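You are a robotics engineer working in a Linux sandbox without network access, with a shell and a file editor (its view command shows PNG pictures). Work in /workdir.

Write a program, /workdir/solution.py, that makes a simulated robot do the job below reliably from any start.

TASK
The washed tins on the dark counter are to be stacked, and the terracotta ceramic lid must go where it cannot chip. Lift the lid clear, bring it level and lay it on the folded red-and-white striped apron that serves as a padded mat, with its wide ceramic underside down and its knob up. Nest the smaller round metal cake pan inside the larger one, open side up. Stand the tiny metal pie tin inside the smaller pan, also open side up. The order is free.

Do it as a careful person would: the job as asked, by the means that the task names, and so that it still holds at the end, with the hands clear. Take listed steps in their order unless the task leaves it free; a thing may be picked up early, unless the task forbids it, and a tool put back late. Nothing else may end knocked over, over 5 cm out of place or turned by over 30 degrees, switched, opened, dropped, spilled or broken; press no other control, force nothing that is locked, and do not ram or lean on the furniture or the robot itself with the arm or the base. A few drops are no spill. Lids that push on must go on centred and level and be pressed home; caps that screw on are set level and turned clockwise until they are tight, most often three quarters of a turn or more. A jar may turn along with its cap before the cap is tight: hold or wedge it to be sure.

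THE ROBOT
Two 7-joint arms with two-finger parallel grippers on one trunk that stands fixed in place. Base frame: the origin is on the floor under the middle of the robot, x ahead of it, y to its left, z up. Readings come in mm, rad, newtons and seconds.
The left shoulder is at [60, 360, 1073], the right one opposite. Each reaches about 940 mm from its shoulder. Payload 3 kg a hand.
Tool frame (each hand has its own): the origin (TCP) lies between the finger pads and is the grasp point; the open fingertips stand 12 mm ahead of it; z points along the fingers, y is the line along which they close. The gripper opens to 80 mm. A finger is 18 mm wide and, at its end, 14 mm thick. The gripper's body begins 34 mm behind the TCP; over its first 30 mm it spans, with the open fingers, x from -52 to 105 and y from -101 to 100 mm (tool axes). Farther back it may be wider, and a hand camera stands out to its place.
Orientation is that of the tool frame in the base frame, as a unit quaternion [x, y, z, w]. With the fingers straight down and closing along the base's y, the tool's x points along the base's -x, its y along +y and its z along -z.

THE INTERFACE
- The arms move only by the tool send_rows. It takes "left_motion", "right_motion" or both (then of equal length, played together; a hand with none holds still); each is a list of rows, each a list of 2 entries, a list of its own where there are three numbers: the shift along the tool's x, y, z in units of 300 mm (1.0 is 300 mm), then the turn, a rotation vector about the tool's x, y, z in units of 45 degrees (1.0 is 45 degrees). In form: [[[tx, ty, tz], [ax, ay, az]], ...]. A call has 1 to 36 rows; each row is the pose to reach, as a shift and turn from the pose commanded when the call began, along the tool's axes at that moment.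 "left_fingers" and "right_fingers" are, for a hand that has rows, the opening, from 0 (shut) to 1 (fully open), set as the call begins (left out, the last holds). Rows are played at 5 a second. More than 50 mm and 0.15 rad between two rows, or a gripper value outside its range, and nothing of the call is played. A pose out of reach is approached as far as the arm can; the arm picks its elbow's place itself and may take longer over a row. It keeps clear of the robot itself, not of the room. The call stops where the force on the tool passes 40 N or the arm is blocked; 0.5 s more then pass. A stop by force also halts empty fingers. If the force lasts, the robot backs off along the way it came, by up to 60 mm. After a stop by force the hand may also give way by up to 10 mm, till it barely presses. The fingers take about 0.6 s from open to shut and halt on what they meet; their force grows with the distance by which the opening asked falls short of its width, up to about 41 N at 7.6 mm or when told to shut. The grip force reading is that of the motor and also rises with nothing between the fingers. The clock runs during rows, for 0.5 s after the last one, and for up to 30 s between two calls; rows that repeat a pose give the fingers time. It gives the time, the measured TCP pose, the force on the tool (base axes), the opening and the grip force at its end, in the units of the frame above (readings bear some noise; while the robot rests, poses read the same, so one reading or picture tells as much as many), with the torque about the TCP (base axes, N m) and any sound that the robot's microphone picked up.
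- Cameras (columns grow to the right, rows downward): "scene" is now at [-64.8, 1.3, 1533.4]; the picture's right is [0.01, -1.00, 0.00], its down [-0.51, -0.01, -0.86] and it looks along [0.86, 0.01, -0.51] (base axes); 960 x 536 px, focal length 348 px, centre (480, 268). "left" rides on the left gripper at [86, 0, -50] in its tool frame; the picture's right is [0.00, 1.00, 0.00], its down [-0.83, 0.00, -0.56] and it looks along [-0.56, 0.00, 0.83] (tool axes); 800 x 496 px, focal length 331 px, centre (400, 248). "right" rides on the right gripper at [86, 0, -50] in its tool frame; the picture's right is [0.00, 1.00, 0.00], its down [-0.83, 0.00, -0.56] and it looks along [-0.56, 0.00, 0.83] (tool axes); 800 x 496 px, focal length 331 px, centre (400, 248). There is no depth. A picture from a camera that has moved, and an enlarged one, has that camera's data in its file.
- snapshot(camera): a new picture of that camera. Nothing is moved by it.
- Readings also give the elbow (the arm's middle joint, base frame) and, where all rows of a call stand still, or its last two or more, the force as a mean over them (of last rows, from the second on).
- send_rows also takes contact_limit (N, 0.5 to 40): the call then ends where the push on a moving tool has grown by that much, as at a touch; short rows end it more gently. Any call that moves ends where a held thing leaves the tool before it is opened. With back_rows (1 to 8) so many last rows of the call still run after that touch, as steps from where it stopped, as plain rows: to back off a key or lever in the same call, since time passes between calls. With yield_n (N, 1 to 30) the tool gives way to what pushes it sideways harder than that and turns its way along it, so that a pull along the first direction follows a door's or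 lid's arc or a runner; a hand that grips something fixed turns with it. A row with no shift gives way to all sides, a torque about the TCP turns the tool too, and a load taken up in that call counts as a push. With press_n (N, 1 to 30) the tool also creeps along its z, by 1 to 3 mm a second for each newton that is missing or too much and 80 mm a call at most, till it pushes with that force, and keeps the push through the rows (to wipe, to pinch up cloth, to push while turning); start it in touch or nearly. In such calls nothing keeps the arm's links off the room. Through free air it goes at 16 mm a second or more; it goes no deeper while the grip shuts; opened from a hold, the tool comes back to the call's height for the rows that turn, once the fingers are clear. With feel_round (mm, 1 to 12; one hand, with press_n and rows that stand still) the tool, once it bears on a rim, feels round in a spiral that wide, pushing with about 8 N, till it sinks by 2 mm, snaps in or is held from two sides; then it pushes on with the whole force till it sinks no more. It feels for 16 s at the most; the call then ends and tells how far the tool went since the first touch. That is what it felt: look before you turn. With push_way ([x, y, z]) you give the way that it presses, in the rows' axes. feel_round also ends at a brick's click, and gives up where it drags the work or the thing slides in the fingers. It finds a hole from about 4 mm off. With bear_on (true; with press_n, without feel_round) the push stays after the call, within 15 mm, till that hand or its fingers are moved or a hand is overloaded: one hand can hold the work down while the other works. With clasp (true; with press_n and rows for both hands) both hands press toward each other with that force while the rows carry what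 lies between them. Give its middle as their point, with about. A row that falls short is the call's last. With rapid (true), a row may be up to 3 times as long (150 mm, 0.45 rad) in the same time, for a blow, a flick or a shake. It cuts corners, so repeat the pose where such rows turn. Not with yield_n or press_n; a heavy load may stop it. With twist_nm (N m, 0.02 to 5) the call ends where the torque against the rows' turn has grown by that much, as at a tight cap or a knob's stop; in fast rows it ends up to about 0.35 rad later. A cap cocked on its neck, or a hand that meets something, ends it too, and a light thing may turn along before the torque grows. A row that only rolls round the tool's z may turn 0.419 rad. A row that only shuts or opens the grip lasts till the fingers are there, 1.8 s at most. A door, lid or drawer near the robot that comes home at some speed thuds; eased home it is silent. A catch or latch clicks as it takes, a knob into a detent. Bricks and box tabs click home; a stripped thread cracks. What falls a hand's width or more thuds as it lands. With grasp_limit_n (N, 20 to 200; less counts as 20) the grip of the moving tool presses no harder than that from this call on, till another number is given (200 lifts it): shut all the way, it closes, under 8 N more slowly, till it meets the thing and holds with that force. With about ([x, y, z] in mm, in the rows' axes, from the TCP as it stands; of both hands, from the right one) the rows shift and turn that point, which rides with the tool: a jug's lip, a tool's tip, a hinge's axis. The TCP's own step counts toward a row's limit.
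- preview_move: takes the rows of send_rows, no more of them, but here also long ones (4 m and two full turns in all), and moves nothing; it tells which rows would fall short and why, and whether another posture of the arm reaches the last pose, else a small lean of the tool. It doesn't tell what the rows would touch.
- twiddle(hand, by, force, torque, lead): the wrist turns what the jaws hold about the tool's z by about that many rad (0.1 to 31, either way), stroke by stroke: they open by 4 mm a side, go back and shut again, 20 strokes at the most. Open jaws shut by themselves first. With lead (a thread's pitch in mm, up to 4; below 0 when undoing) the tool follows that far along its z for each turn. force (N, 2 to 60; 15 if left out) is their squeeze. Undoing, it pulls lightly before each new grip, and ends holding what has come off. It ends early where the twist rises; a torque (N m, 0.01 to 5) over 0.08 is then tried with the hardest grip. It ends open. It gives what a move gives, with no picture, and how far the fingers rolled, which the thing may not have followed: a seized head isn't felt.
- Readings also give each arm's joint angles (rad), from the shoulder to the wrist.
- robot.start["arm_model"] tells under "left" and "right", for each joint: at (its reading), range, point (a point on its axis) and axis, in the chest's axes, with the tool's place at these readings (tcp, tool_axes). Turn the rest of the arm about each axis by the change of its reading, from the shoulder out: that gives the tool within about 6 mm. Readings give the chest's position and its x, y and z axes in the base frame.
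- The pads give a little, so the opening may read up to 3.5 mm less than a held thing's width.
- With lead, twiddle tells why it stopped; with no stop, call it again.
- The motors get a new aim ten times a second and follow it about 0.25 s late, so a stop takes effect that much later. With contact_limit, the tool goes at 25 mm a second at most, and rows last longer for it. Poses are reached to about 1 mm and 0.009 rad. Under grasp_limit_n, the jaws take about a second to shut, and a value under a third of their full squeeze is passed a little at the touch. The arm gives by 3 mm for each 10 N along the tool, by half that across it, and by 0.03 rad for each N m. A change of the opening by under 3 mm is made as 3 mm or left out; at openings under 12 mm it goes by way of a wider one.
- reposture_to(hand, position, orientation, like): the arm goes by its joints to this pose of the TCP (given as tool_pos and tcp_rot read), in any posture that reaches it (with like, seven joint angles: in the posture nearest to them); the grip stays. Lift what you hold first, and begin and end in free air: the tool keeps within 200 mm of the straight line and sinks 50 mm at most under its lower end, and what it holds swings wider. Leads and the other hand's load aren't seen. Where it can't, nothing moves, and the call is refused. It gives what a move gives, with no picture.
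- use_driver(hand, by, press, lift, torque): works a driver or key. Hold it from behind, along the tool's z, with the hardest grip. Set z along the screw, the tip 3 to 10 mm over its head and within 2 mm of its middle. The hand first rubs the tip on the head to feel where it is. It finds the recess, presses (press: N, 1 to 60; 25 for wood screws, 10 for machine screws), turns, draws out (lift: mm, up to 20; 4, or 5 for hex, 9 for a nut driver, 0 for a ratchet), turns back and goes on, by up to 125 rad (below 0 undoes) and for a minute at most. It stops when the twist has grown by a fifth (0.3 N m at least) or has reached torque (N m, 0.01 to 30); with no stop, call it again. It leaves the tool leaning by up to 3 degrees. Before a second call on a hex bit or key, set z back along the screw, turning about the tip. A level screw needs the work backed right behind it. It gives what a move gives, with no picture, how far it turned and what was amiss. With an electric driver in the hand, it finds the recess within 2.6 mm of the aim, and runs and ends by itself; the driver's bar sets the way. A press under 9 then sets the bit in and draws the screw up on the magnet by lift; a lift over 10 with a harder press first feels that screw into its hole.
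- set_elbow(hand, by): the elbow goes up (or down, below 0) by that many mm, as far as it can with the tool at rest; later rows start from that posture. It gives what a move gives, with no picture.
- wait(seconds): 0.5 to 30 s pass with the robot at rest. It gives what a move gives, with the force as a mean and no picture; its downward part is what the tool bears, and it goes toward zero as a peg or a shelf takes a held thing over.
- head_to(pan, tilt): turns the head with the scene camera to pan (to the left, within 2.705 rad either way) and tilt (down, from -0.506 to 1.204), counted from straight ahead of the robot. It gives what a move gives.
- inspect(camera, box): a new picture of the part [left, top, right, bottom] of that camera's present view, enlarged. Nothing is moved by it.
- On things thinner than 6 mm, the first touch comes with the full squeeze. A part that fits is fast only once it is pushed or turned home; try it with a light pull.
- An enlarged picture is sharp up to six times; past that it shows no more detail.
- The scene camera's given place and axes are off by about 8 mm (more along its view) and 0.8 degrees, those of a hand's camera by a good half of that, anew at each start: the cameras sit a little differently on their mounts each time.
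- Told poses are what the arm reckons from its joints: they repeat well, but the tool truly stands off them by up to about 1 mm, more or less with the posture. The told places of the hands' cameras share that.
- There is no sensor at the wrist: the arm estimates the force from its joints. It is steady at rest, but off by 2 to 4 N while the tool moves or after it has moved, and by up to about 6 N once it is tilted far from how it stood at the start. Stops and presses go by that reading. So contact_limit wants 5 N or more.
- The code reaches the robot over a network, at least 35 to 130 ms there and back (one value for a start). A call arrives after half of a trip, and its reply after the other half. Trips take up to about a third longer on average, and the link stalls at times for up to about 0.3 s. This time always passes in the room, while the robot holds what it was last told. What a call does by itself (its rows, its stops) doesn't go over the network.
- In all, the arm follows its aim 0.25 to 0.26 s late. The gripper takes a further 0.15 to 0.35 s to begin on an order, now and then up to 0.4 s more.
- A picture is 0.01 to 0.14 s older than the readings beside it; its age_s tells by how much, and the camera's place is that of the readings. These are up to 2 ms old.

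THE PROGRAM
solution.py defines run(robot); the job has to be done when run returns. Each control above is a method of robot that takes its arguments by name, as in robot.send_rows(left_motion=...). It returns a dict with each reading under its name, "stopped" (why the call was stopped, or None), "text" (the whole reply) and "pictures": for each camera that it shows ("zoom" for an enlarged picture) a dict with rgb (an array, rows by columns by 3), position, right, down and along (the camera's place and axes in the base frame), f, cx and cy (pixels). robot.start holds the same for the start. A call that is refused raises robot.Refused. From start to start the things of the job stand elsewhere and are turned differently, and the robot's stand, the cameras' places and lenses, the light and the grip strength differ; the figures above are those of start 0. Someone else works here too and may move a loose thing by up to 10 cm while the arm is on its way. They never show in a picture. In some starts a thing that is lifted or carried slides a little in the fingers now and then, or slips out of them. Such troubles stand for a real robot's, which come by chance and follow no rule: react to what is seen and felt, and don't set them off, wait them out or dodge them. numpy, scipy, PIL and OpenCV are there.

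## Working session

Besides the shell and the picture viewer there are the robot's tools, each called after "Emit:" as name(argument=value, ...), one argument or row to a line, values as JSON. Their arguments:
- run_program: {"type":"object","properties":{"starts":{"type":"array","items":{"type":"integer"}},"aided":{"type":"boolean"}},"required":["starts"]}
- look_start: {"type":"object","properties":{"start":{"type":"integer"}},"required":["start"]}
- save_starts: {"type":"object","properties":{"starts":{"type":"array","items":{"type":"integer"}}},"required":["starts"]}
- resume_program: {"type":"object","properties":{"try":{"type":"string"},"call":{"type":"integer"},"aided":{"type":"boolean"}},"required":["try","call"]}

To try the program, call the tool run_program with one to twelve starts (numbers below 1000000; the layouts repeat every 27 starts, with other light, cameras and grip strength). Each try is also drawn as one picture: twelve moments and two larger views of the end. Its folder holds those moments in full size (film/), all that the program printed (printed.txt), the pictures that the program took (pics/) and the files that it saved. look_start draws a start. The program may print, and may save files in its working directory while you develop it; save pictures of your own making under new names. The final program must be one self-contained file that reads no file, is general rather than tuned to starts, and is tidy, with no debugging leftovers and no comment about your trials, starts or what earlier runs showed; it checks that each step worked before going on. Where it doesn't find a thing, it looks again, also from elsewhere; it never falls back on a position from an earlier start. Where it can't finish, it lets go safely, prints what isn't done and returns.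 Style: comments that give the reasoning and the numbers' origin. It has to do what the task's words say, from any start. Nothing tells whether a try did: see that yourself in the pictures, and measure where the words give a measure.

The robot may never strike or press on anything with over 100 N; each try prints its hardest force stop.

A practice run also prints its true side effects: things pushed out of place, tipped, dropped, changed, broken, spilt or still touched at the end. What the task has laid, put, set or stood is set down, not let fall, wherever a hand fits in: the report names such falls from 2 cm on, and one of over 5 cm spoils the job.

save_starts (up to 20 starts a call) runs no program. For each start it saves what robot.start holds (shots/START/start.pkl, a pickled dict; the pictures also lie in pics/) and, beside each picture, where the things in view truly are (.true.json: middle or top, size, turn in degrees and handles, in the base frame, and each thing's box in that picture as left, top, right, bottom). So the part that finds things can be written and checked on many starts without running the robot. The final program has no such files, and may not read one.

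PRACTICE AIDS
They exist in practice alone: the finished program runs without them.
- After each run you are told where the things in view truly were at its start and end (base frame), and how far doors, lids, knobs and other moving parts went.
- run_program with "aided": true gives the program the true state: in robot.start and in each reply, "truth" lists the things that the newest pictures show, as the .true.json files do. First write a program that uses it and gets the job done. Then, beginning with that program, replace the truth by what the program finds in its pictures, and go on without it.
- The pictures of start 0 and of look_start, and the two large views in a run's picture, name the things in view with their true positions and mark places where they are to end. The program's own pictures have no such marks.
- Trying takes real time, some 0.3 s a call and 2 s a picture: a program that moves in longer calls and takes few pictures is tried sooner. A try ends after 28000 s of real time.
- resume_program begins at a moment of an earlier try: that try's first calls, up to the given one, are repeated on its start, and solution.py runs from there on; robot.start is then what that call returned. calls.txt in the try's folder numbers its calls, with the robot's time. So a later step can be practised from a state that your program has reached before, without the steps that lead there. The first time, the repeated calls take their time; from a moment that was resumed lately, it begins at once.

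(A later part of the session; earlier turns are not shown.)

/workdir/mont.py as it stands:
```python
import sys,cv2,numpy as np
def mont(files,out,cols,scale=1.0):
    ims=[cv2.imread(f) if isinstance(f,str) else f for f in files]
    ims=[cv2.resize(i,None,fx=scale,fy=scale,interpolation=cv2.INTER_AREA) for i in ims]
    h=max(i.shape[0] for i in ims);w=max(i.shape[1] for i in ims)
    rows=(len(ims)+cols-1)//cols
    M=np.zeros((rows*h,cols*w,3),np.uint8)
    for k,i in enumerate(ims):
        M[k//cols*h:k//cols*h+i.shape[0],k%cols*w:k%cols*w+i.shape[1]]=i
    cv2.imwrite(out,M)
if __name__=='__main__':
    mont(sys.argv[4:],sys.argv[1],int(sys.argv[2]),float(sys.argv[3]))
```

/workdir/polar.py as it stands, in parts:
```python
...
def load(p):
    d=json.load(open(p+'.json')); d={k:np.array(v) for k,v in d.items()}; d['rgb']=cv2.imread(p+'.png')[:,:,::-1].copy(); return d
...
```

```bash
cd /workdir && cat dev.py t1.py kin0.py explib.py; cat solution.py
```

```text
import json,pickle,cv2,numpy as np,glob,time
src=''.join(open(f).read() for f in sorted(glob.glob('/workdir/src/[0-9]_*.py')))
exec(compile(src,'core','exec'))
from mont import mont
def loadpic(p):
    d=json.load(open(p+'.json')); d['rgb']=cv2.imread(p+'.png')[:,:,::-1].copy(); return d
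def truth(s):
    T={}
    for c in ['scene','left','right']:
        for t in json.load(open(f'/workdir/shots/{s%27}/pics/000_{c}.true.json'))['things']: T[t['name']]=t
    return T
from dev import *
nob=np.array([[0,0,0,1.]])
for s in range(0,40,2):
    T=truth(s); d=loadpic(f'shots/{s}/pics/000_left'); v=View(d,'left',np.zeros(6),nob)
    o=[s]; t=time.time()
    area=(520,1000,-600,330)
    for sh,n,st,sp in ((SMALL,'small cake pan',[(905,UP)],(20,5,0.02)),(TIN,'empty pie tin',[(905,UP)],(20,5,0.02)),(LID,'filter lid',[(966,UP)],(20,5,0.05)),(TUB,'cocoa tub',[(905,UP)],(20,5,0.02))):
        hid=lambda v: cv2.dilate(np.uint8(v.red|v.orange),np.ones((9,9)))>0
        r=find(sh,[v],area if sh is not TUB else (550,850,150,550),st,sp,hidden=hid if sh is not LID else None)
        o.append('none' if r is None else f"{np.round(r.place.foot-[*T[n]['centre'][:2],st[0][0]],1)} {r.share:.2f} {r.extent:.2f}")
    print(*o,round(time.time()-t,1),sep=' | ')
import pickle,numpy as np
from scipy.spatial.transform import Rotation as Rot
start,log=pickle.load(open('runs/004_start0/log.pkl','rb'))
def rod(a,t):
    K=np.array([[0,-a[2],a[1]],[a[2],0,-a[0]],[-a[1],a[0],0]]);return np.eye(3)+np.sin(t)*K+(1-np.cos(t))*K@K
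class K:
    def __init__(s,h):
        m=start['arm_model'][h]; s.at=np.array(m['at']); s.P=np.array(m['point'])+start['chest position']; s.A=np.array(m['axis']); s.A/=np.linalg.norm(s.A,axis=1)[:,None]
        s.tcp=np.array(m['tcp'])+start['chest position']; s.R=np.array(m['tool_axes']).T
    def fk(s,q):
        R=np.eye(3);t=np.zeros(3);P=[];A=[]
        for i in range(7):
            P.append(R@s.P[i]+t);A.append(R@s.A[i])
            Ri=rod(s.A[i],q[i]-s.at[i]); t=t+R@(s.P[i]-Ri@s.P[i]); R=R@Ri
        return R@s.tcp+t,R@s.R,np.array(P),np.array(A)
    def ik(s,q,p,Rg,n=8):
        for _ in range(n):
            x,R,P,A=s.fk(q)
            J=np.vstack([np.cross(A,x-P).T/300,A.T]); e=np.r_[(p-x)/300,Rot.from_matrix(Rg@R.T).as_rotvec()]
            q=q+J.T@np.linalg.solve(J@J.T+1e-5*np.eye(6),e)
        return q
def swivel(P):
    u=P[4]-P[0];u/=np.linalg.norm(u); e=P[3]-P[0]; e-=u*(e@u); up=np.array([0,0,1.])-u*u[2]; up/=np.linalg.norm(up)
    return np.degrees(np.arctan2(np.cross(up,e)@u,up@e))
if __name__=='__main__':
  ks={h:K(h) for h in ('left','right')}
  prev=start
  for n,k,o in log:
    if n!='send_rows': continue
    h='left' if 'left_motion' in k else 'right'
    kk=ks[h]; q=np.array(prev[h+'_joint angles']); x0,R0,_,_=kk.fk(q)
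    for r in k[h+'_motion']:
        q=kk.ik(q,x0+R0@np.array(r[0])*300,R0@Rot.from_rotvec(np.array(r[1])*np.pi/4).as_matrix())
    qa=np.array(o[h+'_joint angles']); x,R,P,A=kk.fk(qa)
    print(h,'fkerr',np.round(x-o[h+'_tool_pos'],1),'dq',np.round(qa-q,2),'sw act',round(swivel(P)),'pred',round(swivel(kk.fk(q)[2])))
    prev=o
  import os
  for s in range(0,40,3):
    st=pickle.load(open(f'shots/{s}/start.pkl','rb'))
    print(s,[round(swivel(ks[h].fk(np.array(st[h+'_joint angles']))[2])) for h in ks], st['left_joint angles'],st['right_joint angles'],st['chest position'])
import numpy as np, pickle, time
from scipy.spatial.transform import Rotation as Rot
def toolR(yaw,tilt,spin=0):
    return Rot.from_euler('z',yaw,degrees=True).as_matrix()@Rot.from_euler('y',-tilt,degrees=True).as_matrix()@np.diag([-1.,1,-1])@Rot.from_euler('z',spin,degrees=True).as_matrix()
class B:
    def __init__(s,r): s.r=r; s.s=dict(r.start); s.log=[]
    def call(s,name,**k):
        t=time.time(); o=getattr(s.r,name)(**k); s.s.update(o)
        s.log.append((name,k,{a:b for a,b in o.items() if a!='pictures'}))
        print(name,o.get('stopped'),list(o.get('pictures',{})),round(time.time()-t,2),o.get('time'))
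        return o
    def pose(s,h): return np.array(s.s[h+'_tool_pos']),Rot.from_quat(s.s[h+'_tcp_rot']).as_matrix()
    def move(s,h,p,R=None,step=40,fingers=None,**k):
        p0,R0=s.pose(h); R=R0 if R is None else R
        d=R0.T@(np.array(p,float)-p0); w=Rot.from_matrix(R0.T@R).as_rotvec()
        n=int(max(1,np.ceil(np.linalg.norm(d)/step),np.ceil(np.linalg.norm(w)/0.12)))
        rows=[[list(d*i/n/300),list(w*i/n/(np.pi/4))] for i in range(1,n+1)]
        if n<36: rows.append(rows[-1])
        k[h+'_motion']=rows
        if fingers is not None: k[h+'_fingers']=fingers
        o=s.call('send_rows',**k)
        p1,R1=s.pose(h)
        print('   ',h,np.round(p,1),'err',np.round(p1-p,1),np.round(np.degrees(Rot.from_matrix(R1@R.T).as_rotvec()),2),'F',o[h+'_contact_force'],'T',o[h+'_torque'],'w',o[h+'_grip_width'],o[h+'_finger_force'],o[h+'_joint angles'])
        return o
    def zoom(s,cam,P,half):
        pic=s.call('snapshot',camera=cam)['pictures'][cam]
        d=np.array(P,float)-pic['position']; z=d@pic['along']
        u=pic['cx']+pic['f']*(d@pic['right'])/z; v=pic['cy']+pic['f']*(d@pic['down'])/z; h=half*pic['f']/z
        H,W=pic['rgb'].shape[:2]
        box=[int(max(0,u-h)),int(max(0,v-h*0.62)),int(min(W,u+h)),int(min(H,v+h*0.62))]
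        o=s.call('inspect',camera=cam,box=box); z=o['pictures']['zoom']
        print('   box',box,{a:(b if a!='rgb' else b.shape) for a,b in z.items()})
        return z
import numpy as np, pickle, time
from scipy.spatial.transform import Rotation as Rot
def toolR(yaw,tilt,spin=0):
    return Rot.from_euler('z',yaw,degrees=True).as_matrix()@Rot.from_euler('y',-tilt,degrees=True).as_matrix()@np.diag([-1.,1,-1])@Rot.from_euler('z',spin,degrees=True).as_matrix()
class B:
    def __init__(s,r): s.r=r; s.s=dict(r.start); s.log=[]
    def call(s,name,**k):
        t=time.time(); o=getattr(s.r,name)(**k); s.s.update(o)
        s.log.append((name,k,{a:b for a,b in o.items() if a!='pictures'}))
        print(name,o.get('stopped'),list(o.get('pictures',{})),round(time.time()-t,2),o.get('time'))
        return o
    def pose(s,h): return np.array(s.s[h+'_tool_pos']),Rot.from_quat(s.s[h+'_tcp_rot']).as_matrix()
    def move(s,h,p,R=None,step=40,fingers=None,**k):
        p0,R0=s.pose(h); R=R0 if R is None else R
        d=R0.T@(np.array(p,float)-p0); w=Rot.from_matrix(R0.T@R).as_rotvec()
        n=int(max(1,np.ceil(np.linalg.norm(d)/step),np.ceil(np.linalg.norm(w)/0.12)))
        rows=[[list(d*i/n/300),list(w*i/n/(np.pi/4))] for i in range(1,n+1)]
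        if n<36: rows.append(rows[-1])
        k[h+'_motion']=rows
        if fingers is not None: k[h+'_fingers']=fingers
        o=s.call('send_rows',**k)
        p1,R1=s.pose(h)
        print('   ',h,np.round(p,1),'err',np.round(p1-p,1),np.round(np.degrees(Rot.from_matrix(R1@R.T).as_rotvec()),2),'F',o[h+'_contact_force'],'T',o[h+'_torque'],'w',o[h+'_grip_width'],o[h+'_finger_force'],o[h+'_joint angles'])
        return o
    def zoom(s,cam,P,half):
        pic=s.call('snapshot',camera=cam)['pictures'][cam]
        d=np.array(P,float)-pic['position']; z=d@pic['along']
        u=pic['cx']+pic['f']*(d@pic['right'])/z; v=pic['cy']+pic['f']*(d@pic['down'])/z; h=half*pic['f']/z
        H,W=pic['rgb'].shape[:2]
        box=[int(max(0,u-h)),int(max(0,v-h*0.62)),int(min(W,u+h)),int(min(H,v+h*0.62))]
        o=s.call('inspect',camera=cam,box=box); z=o['pictures']['zoom']
        print('   box',box,{a:(b if a!='rgb' else b.shape) for a,b in z.items()})
        return z
def run(robot):
    b=B(robot)
    T={}
    def upd(o,*names):
        for t in o.get('truth',[]): T[t['name']]=t
        for n in names: print('   TRUE',n,T[n]['centre'],T[n]['yaw'],T[n]['tilt'],T[n]['foot_top_z'],T[n].get('handles'))
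    def look(h,*names):
        upd(b.call('snapshot',camera=h)); upd(b.call('snapshot',camera='scene'),*names)
    def wait(h):
        o=b.call('wait',seconds=0.5); print('   wait F',o[h+'_contact_force'],o[h+'_torque'],o[h+'_grip_width'],o[h+'_finger_force'])
    upd(robot.start)
    b.call('head_to',pan=0,tilt=0.7)
    b.move('left',[450,250,1200],toolR(0,0))
    h='right'
    b.move(h,[500,-250,1170],toolR(0,0,-90))
    R=toolR(0,25,-179.9)
    k=np.array(T['filter lid']['handles'][0])
    b.move(h,k+[0,0,100],R)
    look(h,'filter lid')
    b.move(h,k+[0,0,35],R)
    look(h,'filter lid')
    b.move(h,k+[0,0,0],R,contact_limit=8)
    wait(h)
    b.move(h,k,R,fingers=0); wait(h)
    look(h,'filter lid','round cake pan')
    b.move(h,k+[0,0,30],R,step=10); wait(h)
    look(h,'filter lid')
    a=np.array(T['folded apron']['centre'])
    b.move(h,[a[0],a[1],k[2]+30],R,step=25); wait(h)
    look(h,'filter lid')
    b.move(h,[a[0],a[1],926+48+20],R,step=25); wait(h)
    look(h,'filter lid')
    b.move(h,[a[0],a[1],926+48-15],R,step=3,contact_limit=6); wait(h)
    look(h,'filter lid','folded apron')
    p,_=b.pose(h)
    b.move(h,p,R,fingers=1); wait(h)
    b.move(h,p+[0,0,130],R)
    look(h,'filter lid','folded apron')
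    b.move(h,[450,-400,1200],R)
    # small pan, near wall
    h='left'
    s=np.array(T['small cake pan']['centre']); L=np.array(T['round cake pan']['centre'])
    R=toolR(0,0,90)
    g=np.array([s[0]-76,s[1],957-9])
    b.move(h,g+[0,0,150],R,fingers=0.45)
    look(h,'small cake pan')
    b.move(h,g+[0,0,45],R)
    look(h,'small cake pan')
    b.move(h,g,R,contact_limit=8); wait(h)
    b.move(h,g,R,fingers=0); wait(h)
    look(h,'small cake pan')
    b.move(h,g+[0,0,85],R,step=15); wait(h)
    look(h,'small cake pan')
    s2=np.array(T['small cake pan']['centre']); off=b.pose(h)[0]-s2
    t=np.array([L[0]+5+off[0],L[1]+off[1],g[2]+85])
    b.move(h,t,R,step=25); wait(h)
    look(h,'small cake pan','round cake pan')
    b.move(h,t-[0,0,55],R,step=15,contact_limit=8); wait(h)
    look(h,'small cake pan','round cake pan')
    b.move(h,t-[0,0,90],R,step=3,contact_limit=6); wait(h)
    look(h,'small cake pan','round cake pan')
    p,_=b.pose(h)
    b.move(h,p,R,fingers=0.2); wait(h)
    look(h,'small cake pan','round cake pan')
    b.move(h,p+[0,0,40],R,step=10,contact_limit=8)
    b.move(h,p+[0,0,150],R,fingers=1)
    look(h,'small cake pan','round cake pan')
    # tin
    c=np.array(T['empty pie tin']['centre']); g=np.array([c[0],c[1],928])
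    R=toolR(-20,30,179.9)
    b.move(h,g+[-40,0,150],R)
    look(h,'empty pie tin')
    b.move(h,g+[0,0,35],R)
    look(h,'empty pie tin')
    b.move(h,g,R,contact_limit=8); wait(h)
    b.move(h,g,R,fingers=0,grasp_limit_n=20); wait(h)
    look(h,'empty pie tin')
    b.move(h,g+[0,0,20],R,step=10); wait(h)
    look(h,'empty pie tin')
    g=np.array([600,120,928])
    b.move(h,g+[0,0,20],R,step=25); wait(h)
    b.move(h,g-[0,0,5],R,step=3,contact_limit=6); wait(h)
    look(h,'empty pie tin')
    p,_=b.pose(h)
    b.move(h,p,R,fingers=1); wait(h)
    b.move(h,p+[0,0,60],R)
    R=toolR(-20,0,179.9)
    look(h,'empty pie tin')
    c=np.array(T['empty pie tin']['centre']); g=np.array([c[0],c[1],931])
    b.move(h,g+[0,0,35],R)
    look(h,'empty pie tin')
    b.move(h,g,R,contact_limit=8); wait(h)
    b.move(h,g,R,fingers=0,grasp_limit_n=20); wait(h)
    b.move(h,g+[0,0,85],R,step=15); wait(h)
    look(h,'empty pie tin','small cake pan')
    s=np.array(T['small cake pan']['centre'])
    b.move(h,[s[0],s[1],g[2]+85],R,step=25)
    look(h,'empty pie tin','small cake pan')
    b.move(h,[s[0],s[1],g[2]+25],R,step=15)
    b.move(h,[s[0],s[1],g[2]],R,step=3,contact_limit=6); wait(h)
    look(h,'empty pie tin','small cake pan')
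    p,_=b.pose(h)
    b.move(h,p,R,fingers=1); wait(h)
    b.move(h,p+[0,0,150],R)
    b.move(h,p+[0,0,200],toolR(-20,30,179.9))
    look(h,'empty pie tin','small cake pan','round cake pan')
    pickle.dump((robot.start,b.log),open('log.pkl','wb'))
```

```bash
cd /workdir && ls runs/005_start0 runs/005_start0/pics | head -120; cat shots/0/pics/000_scene.true.json | head -c 5000; echo; python3 -c "
import pickle,json
s=pickle.load(open('shots/0/start.pkl','rb'))
print({k:v for k,v in s.items() if k not in('pictures','text')})
"
```

```text
runs/005_start0:
calls.txt
film
film.png
log.pkl
pics
printed.txt
solution.py

runs/005_start0/pics:
000_left.json
000_left.png
000_right.json
000_right.png
000_scene.json
000_scene.png
006_right.json
006_right.png
007_scene.json
007_scene.png
009_right.json
009_right.png
010_scene.json
010_scene.png
016_right.json
016_right.png
017_scene.json
017_scene.png
020_right.json
020_right.png
021_scene.json
021_scene.png
024_right.json
024_right.png
025_scene.json
025_scene.png
028_right.json
028_right.png
029_scene.json
029_scene.png
032_right.json
032_right.png
033_scene.json
033_scene.png
037_right.json
037_right.png
038_scene.json
038_scene.png
042_left.json
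042_left.png
043_scene.json
043_scene.png
045_left.json
045_left.png
046_scene.json
046_scene.png
052_left.json
052_left.png
053_scene.json
053_scene.png
056_left.json
056_left.png
057_scene.json
057_scene.png
060_left.json
060_left.png
061_scene.json
061_scene.png
064_left.json
064_left.png
065_scene.json
065_scene.png
068_left.json
068_left.png
069_scene.json
069_scene.png
072_left.json
072_left.png
073_scene.json
073_scene.png
076_left.json
076_left.png
077_scene.json
077_scene.png
079_left.json
079_left.png
080_scene.json
080_scene.png
082_left.json
082_left.png
083_scene.json
083_scene.png
089_left.json
089_left.png
090_scene.json
090_scene.png
093_left.json
093_left.png
094_scene.json
094_scene.png
100_left.json
100_left.png
101_scene.json
101_scene.png
105_left.json
105_left.png
106_scene.json
106_scene.png
108_left.json
108_left.png
109_scene.json
109_scene.png
117_left.json
117_left.png
118_scene.json
118_scene.png
120_left.json
120_left.png
121_scene.json
121_scene.png
{"time_s": 0.0, "things": [{"name": "filter lid", "centre": [611.0, -120.0, 993.0], "size": [192.0, 192.0, 54.0], "yaw": 0.0, "tilt": 3, "foot_top_z": [961.0, 1026.0], "handles": [[610.0, -120.0, 1014.0]], "box": [497, 304, 575, 360]}, {"name": "folded apron", "centre": [608.0, -409.0, 915.0], "size": [196.0, 206.0, 20.0], "yaw": 75.0, "tilt": 0, "foot_top_z": [904.0, 926.0], "box": [608, 317, 699, 386]}, {"name": "small cake pan", "centre": [579.0, 93.0, 931.0], "size": [168.0, 160.0, 52.0], "yaw": -106.0, "tilt": 0, "foot_top_z": [905.0, 957.0], "box": [415, 321, 484, 380]}, {"name": "empty pie tin", "centre": [772.0, 68.0, 917.0], "size": [68.0, 68.0, 23.0], "yaw": -110.0, "tilt": 0, "foot_top_z": [905.0, 928.0], "box": [453, 298, 476, 315]}, {"name": "dirty pan", "top": [579.0, 93.0, 909.0],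 "size": [107.0, 107.0], "yaw": -106.0}, {"name": "cocoa tub lid", "centre": [648.0, 365.0, 1086.0], "size": [197.0, 176.0, 10.0], "yaw": 0.0, "tilt": 0, "foot_top_z": [1081.0, 1091.0], "box": [289, 261, 380, 307]}, {"name": "round cake pan", "centre": [608.0, -120.0, 936.0], "size": [208.0, 198.0, 62.0], "yaw": 0.0, "tilt": 0, "foot_top_z": [905.0, 967.0], "box": [494, 315, 579, 378]}, {"name": "pink macaron drawer", "centre": [899.0, -38.0, 1273.0], "handles": [[834.0, -38.0, 1278.0]], "moves": "slides", "axis": [-1.0, 0.0, 0.0], "now": 0.0, "shut_open": [0.0, 115.0], "box": [479, 159, 526, 189]}, {"name": "cocoa tub", "centre": [648.0, 365.0, 996.0], "size": [188.0, 168.0, 182.0], "yaw": 0.0, "tilt": 0, "foot_top_z": [905.0, 1087.0], "box": [295, 274, 384, 361]}, {"name": "green leaf drawer", "centre": [899.0, -38.0, 1358.0], "handles": [[834.0, -38.0, 1363.0]], "moves": "slides", "axis": [-1.0, 0.0, 0.0], "now": 0.0, "shut_open": [0.0, 115.0], "box": [482, 124, 528, 156]}, {"name": "gold star drawer", "centre": [899.0, -38.0, 1443.0], "handles": [[834.0, -38.0, 1448.0]], "moves": "slides", "axis": [-1.0, 0.0, 0.0], "now": 0.0, "shut_open": [0.0, 115.0], "box": [478, 85, 531, 121]}]}
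{'stopped': None, 'time': 0.0, 'left_tool_pos': [523.3, 80.5, 1242.1], 'left_tcp_rot': [0.0, 1.0, 0.0, -0.001], 'left_contact_force': [0.0, 0.0, 0.0], 'left_torque': [0.0, 0.0, 0.0], 'left_grip_width': 80.1, 'left_finger_force': 0.0, 'left_joint angles': [0.408, -0.058, 0.129, 1.695, 0.009, 1.504, 0.538], 'left_elbow': [113.9, 325.1, 1393.0], 'right_tool_pos': [416.9, -313.0, 1154.4], 'right_tcp_rot': [-0.001, 1.0, 0.0, 0.0], 'right_contact_force': [0.0, 0.0, 0.0], 'right_torque': [0.0, 0.0, 0.0], 'right_grip_width': 80.1, 'right_finger_force': 0.1, 'right_joint angles': [0.026, -0.637, 0.084, 2.454, 0.051, 1.323, 0.08], 'right_elbow': [-61.9, -355.8, 1376.0], 'chest position': [-0.0, -0.2, 1073.2], 'chest axes': [[1.0, 0.0, 0.0], [0.0, 1.0, 0.0], [0.0, 0.0, 1.0]], 'head pan, tilt': [0.012, 0.534], 'arm_model': {'left': {'at': [0.40841, -0.05672, 0.12933, 1.69506, 0.00873, 1.5043, 0.53704], 'range': [[-2.86234, 2.86234], [-1.72788, 1.72788], [-2.86234, 2.86234], [0.10472, 3.03687], [-2.86234, 2.86234], [-0.57596, 3.12414], [-3.64774, 2.07694]], 'point': [[60.0, 360.0, 0.0], [60.0, 360.0, 0.0], [43.6, 367.1, 315.5], [114.3, 324.9, 320.1], [448.0, 125.5, 376.3], [448.0, 125.5, 376.3], [523.4, 80.5, 269.2]], 'axis': [[0.0, 0.0, -1.0], [0.3971, 0.9178, 0.0], [0.052, -0.0225, -0.9984], [0.512, 0.859, 0.0073], [-0.8573, 0.5104, 0.068], [0.5115, 0.8593, -0.0015], [0.002, 0.0005, 1.0]], 'slides': [False, False, False, False, False, False, False], 'tcp': [523.2, 80.4, 169.2], 'tool_axes': [[-1.0, -0.0002, 0.002], [-0.0002, 1.0, -0.0005], [-0.002, -0.0005, -1.0]]}, 'right': {'at': [0.02618, -0.63635, 0.08412, 2.45428, 0.05131, 1.32226, 0.08029], 'range': [[-2.86234, 2.86234], [-1.72788, 1.72788], [-2.86234, 2.86234], [0.10472, 3.03687], [-2.86234, 2.86234], [-0.57596, 3.12414], [-3.64774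, 2.07694]], 'point': [[60.0, -360.0, 0.0], [60.0, -360.0, 0.0], [-127.7, -364.9, 254.1], [-61.8, -356.2, 303.0], [329.0, -320.2, 288.4], [329.0, -320.2, 288.4], [416.7, -313.0, 181.4]], 'axis': [[0.0, 0.0, 1.0], [-0.0261, 0.9997, 0.0], [-0.5941, -0.0155, 0.8043], [-0.0937, 0.9944, -0.05], [0.9661, 0.0786, -0.2459], [-0.0812, 0.9967, -0.0002], [0.0001, -0.0002, -1.0]], 'slides': [False, False, False, False, False, False, False], 'tcp': [416.8, -313.1, 81.4], 'tool_axes': [[-1.0, -0.001, -0.0001], [-0.001, 1.0, -0.0002], [0.0001, -0.0002, -1.0]]}}}
```

View /workdir/start0/pics/000_scene.png

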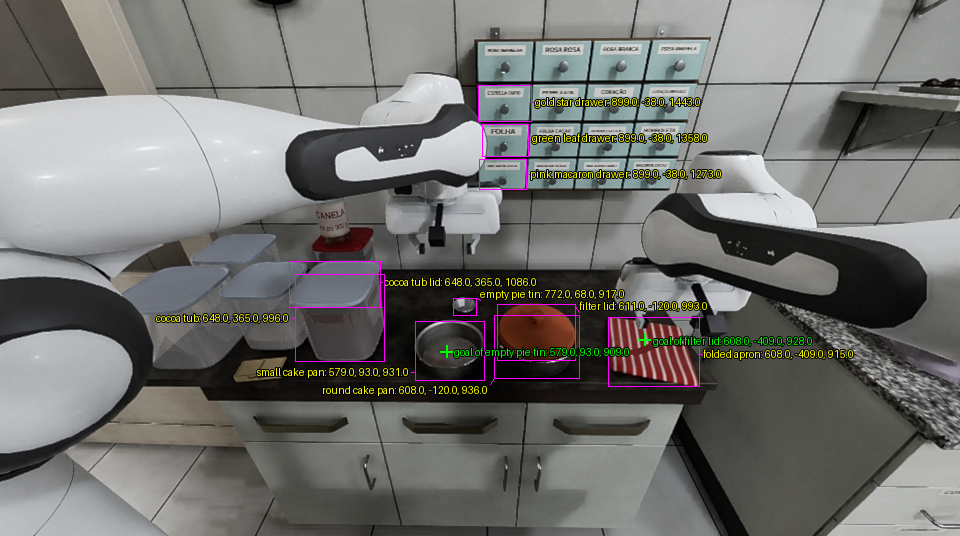

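```bash
cd /workdir && cat tab.py; python3 tab.py | head -30; cat runs/005_start0/printed.txt | head -60
```

```text
import json,pickle,glob,os
import numpy as np
for s in sorted(int(x) for x in os.listdir('shots')):
    T={}
    for c in ['scene','left','right']:
        for t in json.load(open(f'shots/{s}/pics/000_{c}.true.json'))['things']:
            T[t['name']]=t
    d=pickle.load(open(f'shots/{s}/start.pkl','rb'))
    o=f'{s:2d} '
    for n in ['filter lid','round cake pan','small cake pan','empty pie tin','folded apron','cocoa tub']:
        t=T.get(n)
        o+=f"| {[int(x) for x in t['centre']]} {int(t['yaw'])},{t['tilt']} " if t else '| none '
    print(o)
    print('     ',[T[n]['size'] for n in ['filter lid','round cake pan','small cake pan','empty pie tin','folded apron'] if n in T], T['small cake pan']['foot_top_z'], d['left_tool_pos'],d['right_tool_pos'],d['head pan, tilt'], set(T)-{'filter lid','round cake pan','small cake pan','empty pie tin','folded apron','cocoa tub','dirty pan','cocoa tub lid','pink macaron drawer','green leaf drawer','gold star drawer'})
 0 | [611, -120, 993] 0,3 | [608, -120, 936] 0,0 | [579, 93, 931] -106,0 | [772, 68, 917] -110,0 | [608, -409, 915] 75,0 | [648, 365, 996] 0,0 
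      [[192.0, 192.0, 54.0], [208.0, 198.0, 62.0], [168.0, 160.0, 52.0], [68.0, 68.0, 23.0], [196.0, 206.0, 20.0]] [905.0, 957.0] [523.3, 80.5, 1242.1] [416.9, -313.0, 1154.4] [0.012, 0.534] set()
 1 | [676, -120, 993] 0,4 | [673, -120, 936] 0,0 | [686, 111, 931] -119,0 | [851, 225, 917] -99,0 | [726, -426, 915] 111,0 | [713, 365, 996] 0,0 
      [[192.0, 192.0, 54.0], [208.0, 198.0, 62.0], [168.0, 160.0, 52.0], [68.0, 68.0, 23.0], [196.0, 206.0, 20.0]] [905.0, 957.0] [537.2, 210.1, 1244.1] [551.9, -258.1, 1215.0] [-0.133, 0.557] {'brown leaf drawer', 'red heart drawer', 'yellow macaron drawer', 'blue star drawer', 'green macaron drawer', 'purple butterfly drawer'}
 2 | [643, -101, 993] 0,3 | [640, -101, 936] 0,0 | [656, 121, 931] 112,0 | [817, -18, 917] -15,0 | [883, -371, 915] -76,0 | [680, 384, 996] 0,0 
      [[192.0, 192.0, 54.0], [208.0, 198.0, 62.0], [168.0, 160.0, 52.0], [68.0, 68.0, 23.0], [196.0, 206.0, 20.0]] [905.0, 957.0] [582.8, 113.4, 1145.1] [485.4, -298.6, 1175.5] [0.188, 0.565] {'yellow macaron drawer', 'green macaron drawer', 'brown leaf drawer', 'brown macaron drawer'}
 3 | [625, -120, 993] 0,3 | [622, -120, 936] 0,0 | [655, 114, 931] 0,0 | [847, -34, 917] -97,0 | [795, -446, 915] 84,0 | [662, 365, 996] 0,0 
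      [[192.0, 192.0, 54.0], [208.0, 198.0, 62.0], [168.0, 160.0, 52.0], [68.0, 68.0, 23.0], [196.0, 206.0, 20.0]] [905.0, 957.0] [617.6, 151.9, 1195.8] [464.1, -360.5, 1189.8] [-0.201, 0.504] {'oats tub lid', 'cinnamon jar', 'guava paste tub lid', 'guava paste tub', 'green macaron drawer'}
 4 | [666, -170, 993] 0,3 | [663, -170, 936] 0,0 | [612, 47, 931] 19,0 | [901, 154, 917] 46,0 | [805, -458, 915] -172,0 | [703, 315, 996] 0,0 
      [[192.0, 192.0, 54.0], [208.0, 198.0, 62.0], [168.0, 160.0, 52.0], [68.0, 68.0, 23.0], [196.0, 206.0, 20.0]] [905.0, 957.0] [509.2, 173.0, 1170.0] [525.1, -391.4, 1189.4] [-0.042, 0.654] {'oats tub lid', 'brown leaf drawer', 'yellow macaron drawer', 'brown macaron drawer', 'orange butterfly drawer', 'matchbox', 'green macaron drawer', 'purple butterfly drawer'}
 5 | [623, -70, 993] 0,3 | [620, -70, 936] 0,0 | [705, 203, 931] 158,0 | [862, -76, 917] 40,0 | [841, -382, 915] 93,0 | [660, 415, 996] 0,0 
      [[192.0, 192.0, 54.0], [208.0, 198.0, 62.0], [168.0, 160.0, 52.0], [68.0, 68.0, 23.0], [196.0, 206.0, 20.0]] [905.0, 957.0] [597.1, 195.7, 1168.7] [596.7, -351.7, 1223.2] [-0.086, 0.85] {'oats tub lid', 'cinnamon jar', 'guava paste tub lid', 'yellow macaron drawer', 'brown macaron drawer', 'guava paste tub', 'green macaron drawer'}
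 6 | [643, -170, 993] 0,3 | [640, -170, 936] 0,0 | [634, 65, 931] 156,0 | [885, 33, 917] -80,0 | [633, -424, 915] 14,0 | [680, 315, 996] 0,0 
      [[192.0, 192.0, 54.0], [208.0, 198.0, 62.0], [168.0, 160.0, 52.0], [68.0, 68.0, 23.0], [196.0, 206.0, 20.0]] [905.0, 957.0] [544.6, 155.2, 1235.5] [507.6, -408.6, 1199.2] [-0.501, 0.714] {'oats tub lid', 'cinnamon jar', 'yellow macaron drawer', 'brown macaron drawer', 'orange butterfly drawer', 'lid'}
 7 | [643, -156, 993] 0,3 | [640, -156, 936] 0,0 | [590, 112, 931] -172,0 | [769, 14, 917] 133,0 | [788, -426, 915] -12,0 | [680, 329, 996] 0,0 
      [[192.0, 192.0, 54.0], [208.0, 198.0, 62.0], [168.0, 160.0, 52.0], [68.0, 68.0, 23.0], [196.0, 206.0, 20.0]] [905.0, 957.0] [638.3, 129.6, 1196.8] [433.2, -287.4, 1248.6] [-0.173, 0.548] {'oats tub lid', 'cinnamon jar', 'guava paste tub lid', 'brown leaf drawer', 'green macaron drawer'}
 8 | [643, -154, 993] 0,3 | [640, -154, 936] 0,0 | [593, 53, 931] -171,0 | [837, 62, 917] -160,0 | [758, -394, 915] -101,0 | [680, 331, 996] 0,0 
      [[192.0, 192.0, 54.0], [208.0, 198.0, 62.0], [168.0, 160.0, 52.0], [68.0, 68.0, 23.0], [196.0, 206.0, 20.0]] [905.0, 957.0] [606.0, 102.0, 1201.1] [525.4, -292.9, 1197.9] [-0.061, 0.686] {'cinnamon jar', 'brown leaf drawer', 'yellow macaron drawer', 'orange butterfly drawer', 'green macaron drawer', 'purple butterfly drawer'}
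 9 | [643, -97, 993] 0,3 | [640, -97, 936] 0,0 | [646, 136, 931] 107,0 | [811, 160, 917] 47,0 | [655, -392, 915] 81,0 | [680, 388, 996] 0,0 
      [[192.0, 192.0, 54.0], [208.0, 198.0, 62.0], [168.0, 160.0, 52.0], [68.0, 68.0, 23.0], [196.0, 206.0, 20.0]] [905.0, 957.0] [567.8, 248.9, 1253.1] [556.2, -352.3, 1181.7] [-0.264, 0.817] {'oats tub lid', 'cinnamon jar', 'guava paste tub lid', 'yellow macaron drawer', 'brown macaron drawer', 'green macaron drawer'}
10 | [643, -153, 993] 0,3 | [640, -153, 936] 0,0 | [599, 123, 931] -10,0 | [795, 183, 917] 34,0 | [682, -432, 915] 107,0 | [680, 332, 996] 0,0 
      [[192.0, 192.0, 54.0], [208.0, 198.0, 62.0], [168.0, 160.0, 52.0], [68.0, 68.0, 23.0], [196.0, 206.0, 20.0]] [905.0, 957.0] [552.5, 164.8, 1238.1] [557.9, -333.8, 1156.4] [-0.267, 0.66] {'oats tub lid', 'yellow macaron drawer', 'orange butterfly drawer', 'lid', 'green macaron drawer', 'purple butterfly drawer'}
11 | [643, -113, 993] 0,3 | [640, -113, 936] 0,0 | [774, 131, 931] 86,0 | [881, -25, 917] 157,0 | [821, -378, 915] -165,0 | [680, 372, 996] 0,0 
      [[192.0, 192.0, 54.0], [208.0, 198.0, 62.0], [168.0, 160.0, 52.0], [68.0, 68.0, 23.0], [196.0, 206.0, 20.0]] [905.0, 957.0] [539.0, 92.2, 1248.2] [531.5, -279.2, 1184.4] [-0.009, 0.817] {'brown leaf drawer', 'yellow macaron drawer', 'orange butterfly drawer', 'green macaron drawer', 'purple butterfly drawer'}
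12 | [609, -170, 993] 0,3 | [606, -170, 936] 0,0 | [601, 108, 931] 20,0 | [834, 192, 917] -53,0 | [657, -473, 915] 85,0 | [646, 315, 996] 0,0 
      [[192.0, 192.0, 54.0], [208.0, 198.0, 62.0], [168.0, 160.0, 52.0], [68.0, 68.0, 23.0], [196.0, 206.0, 20.0]] [905.0, 957.0] [637.6, 145.9, 1157.6] [476.5, -329.4, 1249.2] [-0.082, 0.59] {'oats tub lid', 'cinnamon jar', 'guava paste tub lid', 'yellow macaron drawer', 'guava paste tub', 'oats tub'}
13 | [670, -70, 993] 0,3 | [667, -70, 936] 0,0 | [617, 182, 931] -167,0 | [854, 269, 917] -180,0 | [740, -345, 915] -67,0 | [707, 415, 996] 0,0 
      [[192.0, 192.0, 54.0], [208.0, 198.0, 62.0], [168.0, 160.0, 52.0], [68.0, 68.0, 23.0], [196.0, 206.0, 20.0]] [905.0, 957.0] [553.2, 191.6, 1210.5] [493.0, -264.3, 1234.3] [-0.056, 0.791] {'brown leaf drawer', 'yellow macaron drawer', 'brown macaron drawer', 'green macaron drawer', 'purple butterfly drawer'}
14 | [643, -198, 993] 0,3 | [640, -198, 936] 0,0 | [643, 52, 931] -78,0 | [850, -208, 917] -168,0 | [787, -480, 915] -81,0 | [680, 287, 996] 0,0 
      [[192.0, 192.0, 54.0], [208.0, 198.0, 62.0], [168.0, 160.0, 52.0], [68.0, 68.0, 23.0], [196.0, 206.0, 20.0]] [905.0, 957.0] [535.7, 36.6, 1191.6] [396.1, -374.6, 1170.6] [-0.099, 0.766] {'green macaron drawer'}
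head_to None [] 1.66 1.2
send_rows None [] 2.52 3.0
    left [ 450  250 1200] err [-0.3  0.2  0.4] [-0.11  0.11  0.  ] F [0.4, -1.6, -0.6] T [0.24, -0.16, -0.05] w 80.1 0.1 [0.304, -0.489, -0.023, 2.227, -0.009, 1.401, 0.284]
send_rows None [] 5.06 6.5
    right [ 500 -250 1170] err [ 0.2 -0.5  0. ] [-0.08  0.08 -0.16] F [-1.4, 0.8, 1.9] T [-0.2, -0.43, 0.02] w 80.1 0.0 [0.349, -0.337, -0.093, 2.171, -0.033, 1.309, -1.299]
send_rows None [] 5.49 10.1
    right [ 610. -120. 1114.] err [-0.5  0.7  0. ] [ 0.16 -0.07  0.25] F [-1.2, 0.3, 3.0] T [-0.18, -0.29, 0.19] w 80.1 0.0 [0.51, -0.051, -0.066, 2.149, -0.298, 0.665, -2.503]
snapshot None ['right'] 0.68 None
snapshot None ['scene'] 0.74 None
   TRUE filter lid [611.0, -120.0, 993.0] 0.0 3 [961.0, 1026.0] [[610.0, -120.0, 1014.0]]
send_rows None [] 1.64 11.3
    right [ 610. -120. 1049.] err [ 0.  -0.9 -0.1] [ 0.18 -0.07  0.14] F [0.1, 2.0, 3.6] T [-0.04, 0.11, 0.05] w 80.1 0.0 [0.494, 0.028, -0.07, 2.229, -0.356, 0.51, -2.438]
snapshot None ['right'] 0.61 None
snapshot None ['scene'] 0.74 None
   TRUE filter lid [611.0, -120.0, 993.0] 0.0 3 [961.0, 1026.0] [[610.0, -120.0, 1014.0]]
send_rows None [] 3.0 13.6
    right [ 610. -120. 1014.] err [-0.1  0.2 -0.2] [-0.3  -0.07 -0.32] F [-1.1, 1.6, 2.9] T [-0.05, 0.13, 0.1] w 80.1 0.1 [0.492, 0.086, -0.073, 2.25, -0.419, 0.44, -2.368]
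wait None [] 1.5 14.7
   wait F [-1.0, 1.4, 3.0] [-0.04, 0.13, 0.1] 80.1 0.0
send_rows None [] 2.69 16.1
    right [ 610. -120. 1014.] err [-0.1  0.2  0.1] [ 0.18 -0.07  0.14] F [-1.1, 1.8, 3.0] T [-0.19, 0.0, 0.15] w 33.0 41.1 [0.489, 0.084, -0.072, 2.255, -0.405, 0.429, -2.386]
wait None [] 2.42 17.2
   wait F [-1.3, 1.7, 3.1] [-0.17, 0.02, 0.15] 33.0 41.3
snapshot None ['right'] 0.82 None
snapshot None ['scene'] 0.81 None
   TRUE filter lid [611.0, -120.0, 993.0] 0.0 3 [961.0, 1026.0] [[610.0, -120.0, 1014.0]]
   TRUE round cake pan [608.0, -120.0, 936.0] 0.0 0 [905.0, 967.0] None
send_rows None [] 3.1 18.7
    right [ 610. -120. 1044.] err [ 0.7 -0.2  0.3] [ 0.09 -0.07  0.  ] F [0.4, 1.0, -1.8] T [-0.05, 0.18, -0.04] w 33.0 40.9 [0.485, 0.035, -0.061, 2.229, -0.363, 0.501, -2.429]
wait None [] 2.63 19.7
   wait F [0.2, 0.9, -1.8] [-0.07, 0.18, -0.05] 33.0 41.1
snapshot None ['right'] 0.64 None
snapshot None ['scene'] 0.82 None
   TRUE filter lid [612.0, -120.0, 1024.0] 0.0 3 [991.0, 1056.0] [[610.0, -120.0, 1044.0]]
send_rows None [] 7.64 23.0
    right [ 608. -409. 1044.] err [-1.3 -0.4  1.1] [-0.3   0.29 -0.32] F [0.6, 0.6, -2.0] T [-0.16, 0.05, 0.18] w 33.0 40.8 [0.302, -0.129, -0.398, 2.435, -0.038, 0.396, -3.206]
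wait None [] 2.5 24.1
   wait F [0.5, 0.6, -1.9] [-0.16, 0.06, 0.18] 33.0 41.3
snapshot None ['right'] 0.68 None
snapshot None ['scene'] 0.81 None
   TRUE filter lid [608.0, -410.0, 1024.0] 0.0 3 [991.0, 1057.0] [[607.0, -409.0, 1045.0]]
send_rows None [] 2.99 25.6
    right [ 608. -409.  994.] err [-0.1  0.4  0.4] [-0.18 -0.07  0.18] F [-0.6, 1.3, 0.3] T [-0.13, -0.24, 0.09] w 33.0 40.6 [0.332, -0.021, -0.415, 2.477, 0.106, 0.248, -3.327]
wait None [] 2.06 26.6
   wait F [-0.6, 1.1, 0.3] [-0.12, -0.23, 0.08] 33.0 40.3
snapshot None ['right'] 0.62 None
snapshot None ['scene'] 0.79 None
   TRUE filter lid [609.0, -409.0, 973.0] 0.0 3 [940.0, 1007.0] [[608.0, -409.0, 994.0]]
send_rows stopped in row 9 (right hand): the force on the tool changed by as much as was asked; the commanded pose now lies on the row's line, as far along as the tool got [] 6.05 29.1
    right [ 608. -409.  959.] err [ 0.6 -0.3 14.2] [ 0.16 -0.07  0.25] F [-2.5, -0.8, 1.5] T [0.11, -0.06, 0.21] w 33.0 41.1 [0.337, 0.033, -0.405, 2.48, 0.223, 0.201, -3.419]
wait None [] 3.34 30.1
   wait F [-2.4, -0.6, 1.1] [0.1, -0.04, 0.22] 33.0 41.0
snapshot None ['right'] 0.7 None
snapshot None ['scene'] 0.88 None
   TRUE filter lid [609.0, -409.0, 952.0] 0.0 0 [925.0, 979.0] [[609.0, -409.0, 973.0]]
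   TRUE folded apron [608.0, -409.0, 915.0] 75.0 0 [904.0, 926.0] None
send_rows None [] 3.44 31.7
    right [ 608.7 -409.2  973.2] err [-0.3  0.1  0.3] [ 0.12 -0.07 -0.11] F [-0.9, 0.1, 3.7] T [0.08, -0.04, 0.2] w 79.8 0.0 [0.337, 0.031, -0.407, 2.482, 0.213, 0.197, -3.403]
wait None [] 1.58 32.8
   wait F [-0.9, 0.2, 3.7] [0.06, -0.05, 0.19] 79.8 0.2Traceback (most recent call last):
  File "/workdir/tab.py", line 14, in <module>
    print('     ',[T[n]['size'] for n in ['filter lid','round cake pan','small cake pan','empty pie tin','folded apron'] if n in T], T['small cake pan']['foot_top_z'], d['left_tool_pos'],d['right_tool_pos'],d['head pan, tilt'], set(T)-{'filter lid','round cake pan','small cake pan','empty pie tin','folded apron','cocoa tub','dirty pan','cocoa tub lid','pink macaron drawer','green leaf drawer','gold star drawer'})
    ~~~~~^^^^^^^^^^^^^^^^^^^^^^^^^^^^^^^^^^^^^^^^^^^^^^^^^^^^^^^^^^^^^^^^^^^^^^^^^^^^^^^^^^^^^^^^^^^^^^^^^^^^^^^^^^^^^^^^^^^^^^^^^^^^^^^^^^^^^^^^^^^^^^^^^^^^^^^^^^^^^^^^^^^^^^^^^^^^^^^^^^^^^^^^^^^^^^^^^^^^^^^^^^^^^^^^^^^^^^^^^^^^^^^^^^^^^^^^^^^^^^^^^^^^^^^^^^^^^^^^^^^^^^^^^^^^^^^^^^^^^^^^^^^^^^^^^^^^^^^^^^^^^^^^^^^^^^^^^^^^^^^^^^^^^^^^^^^^^^^^^^^^^^^^^^^^^^^^^^^^^^^^^^^^^^^^^^^^^^^^^^^^^^^^^^^^^^^^^^^^^^^^^^^^^^^
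BrokenPipeError: [Errno 32] Broken pipe
```

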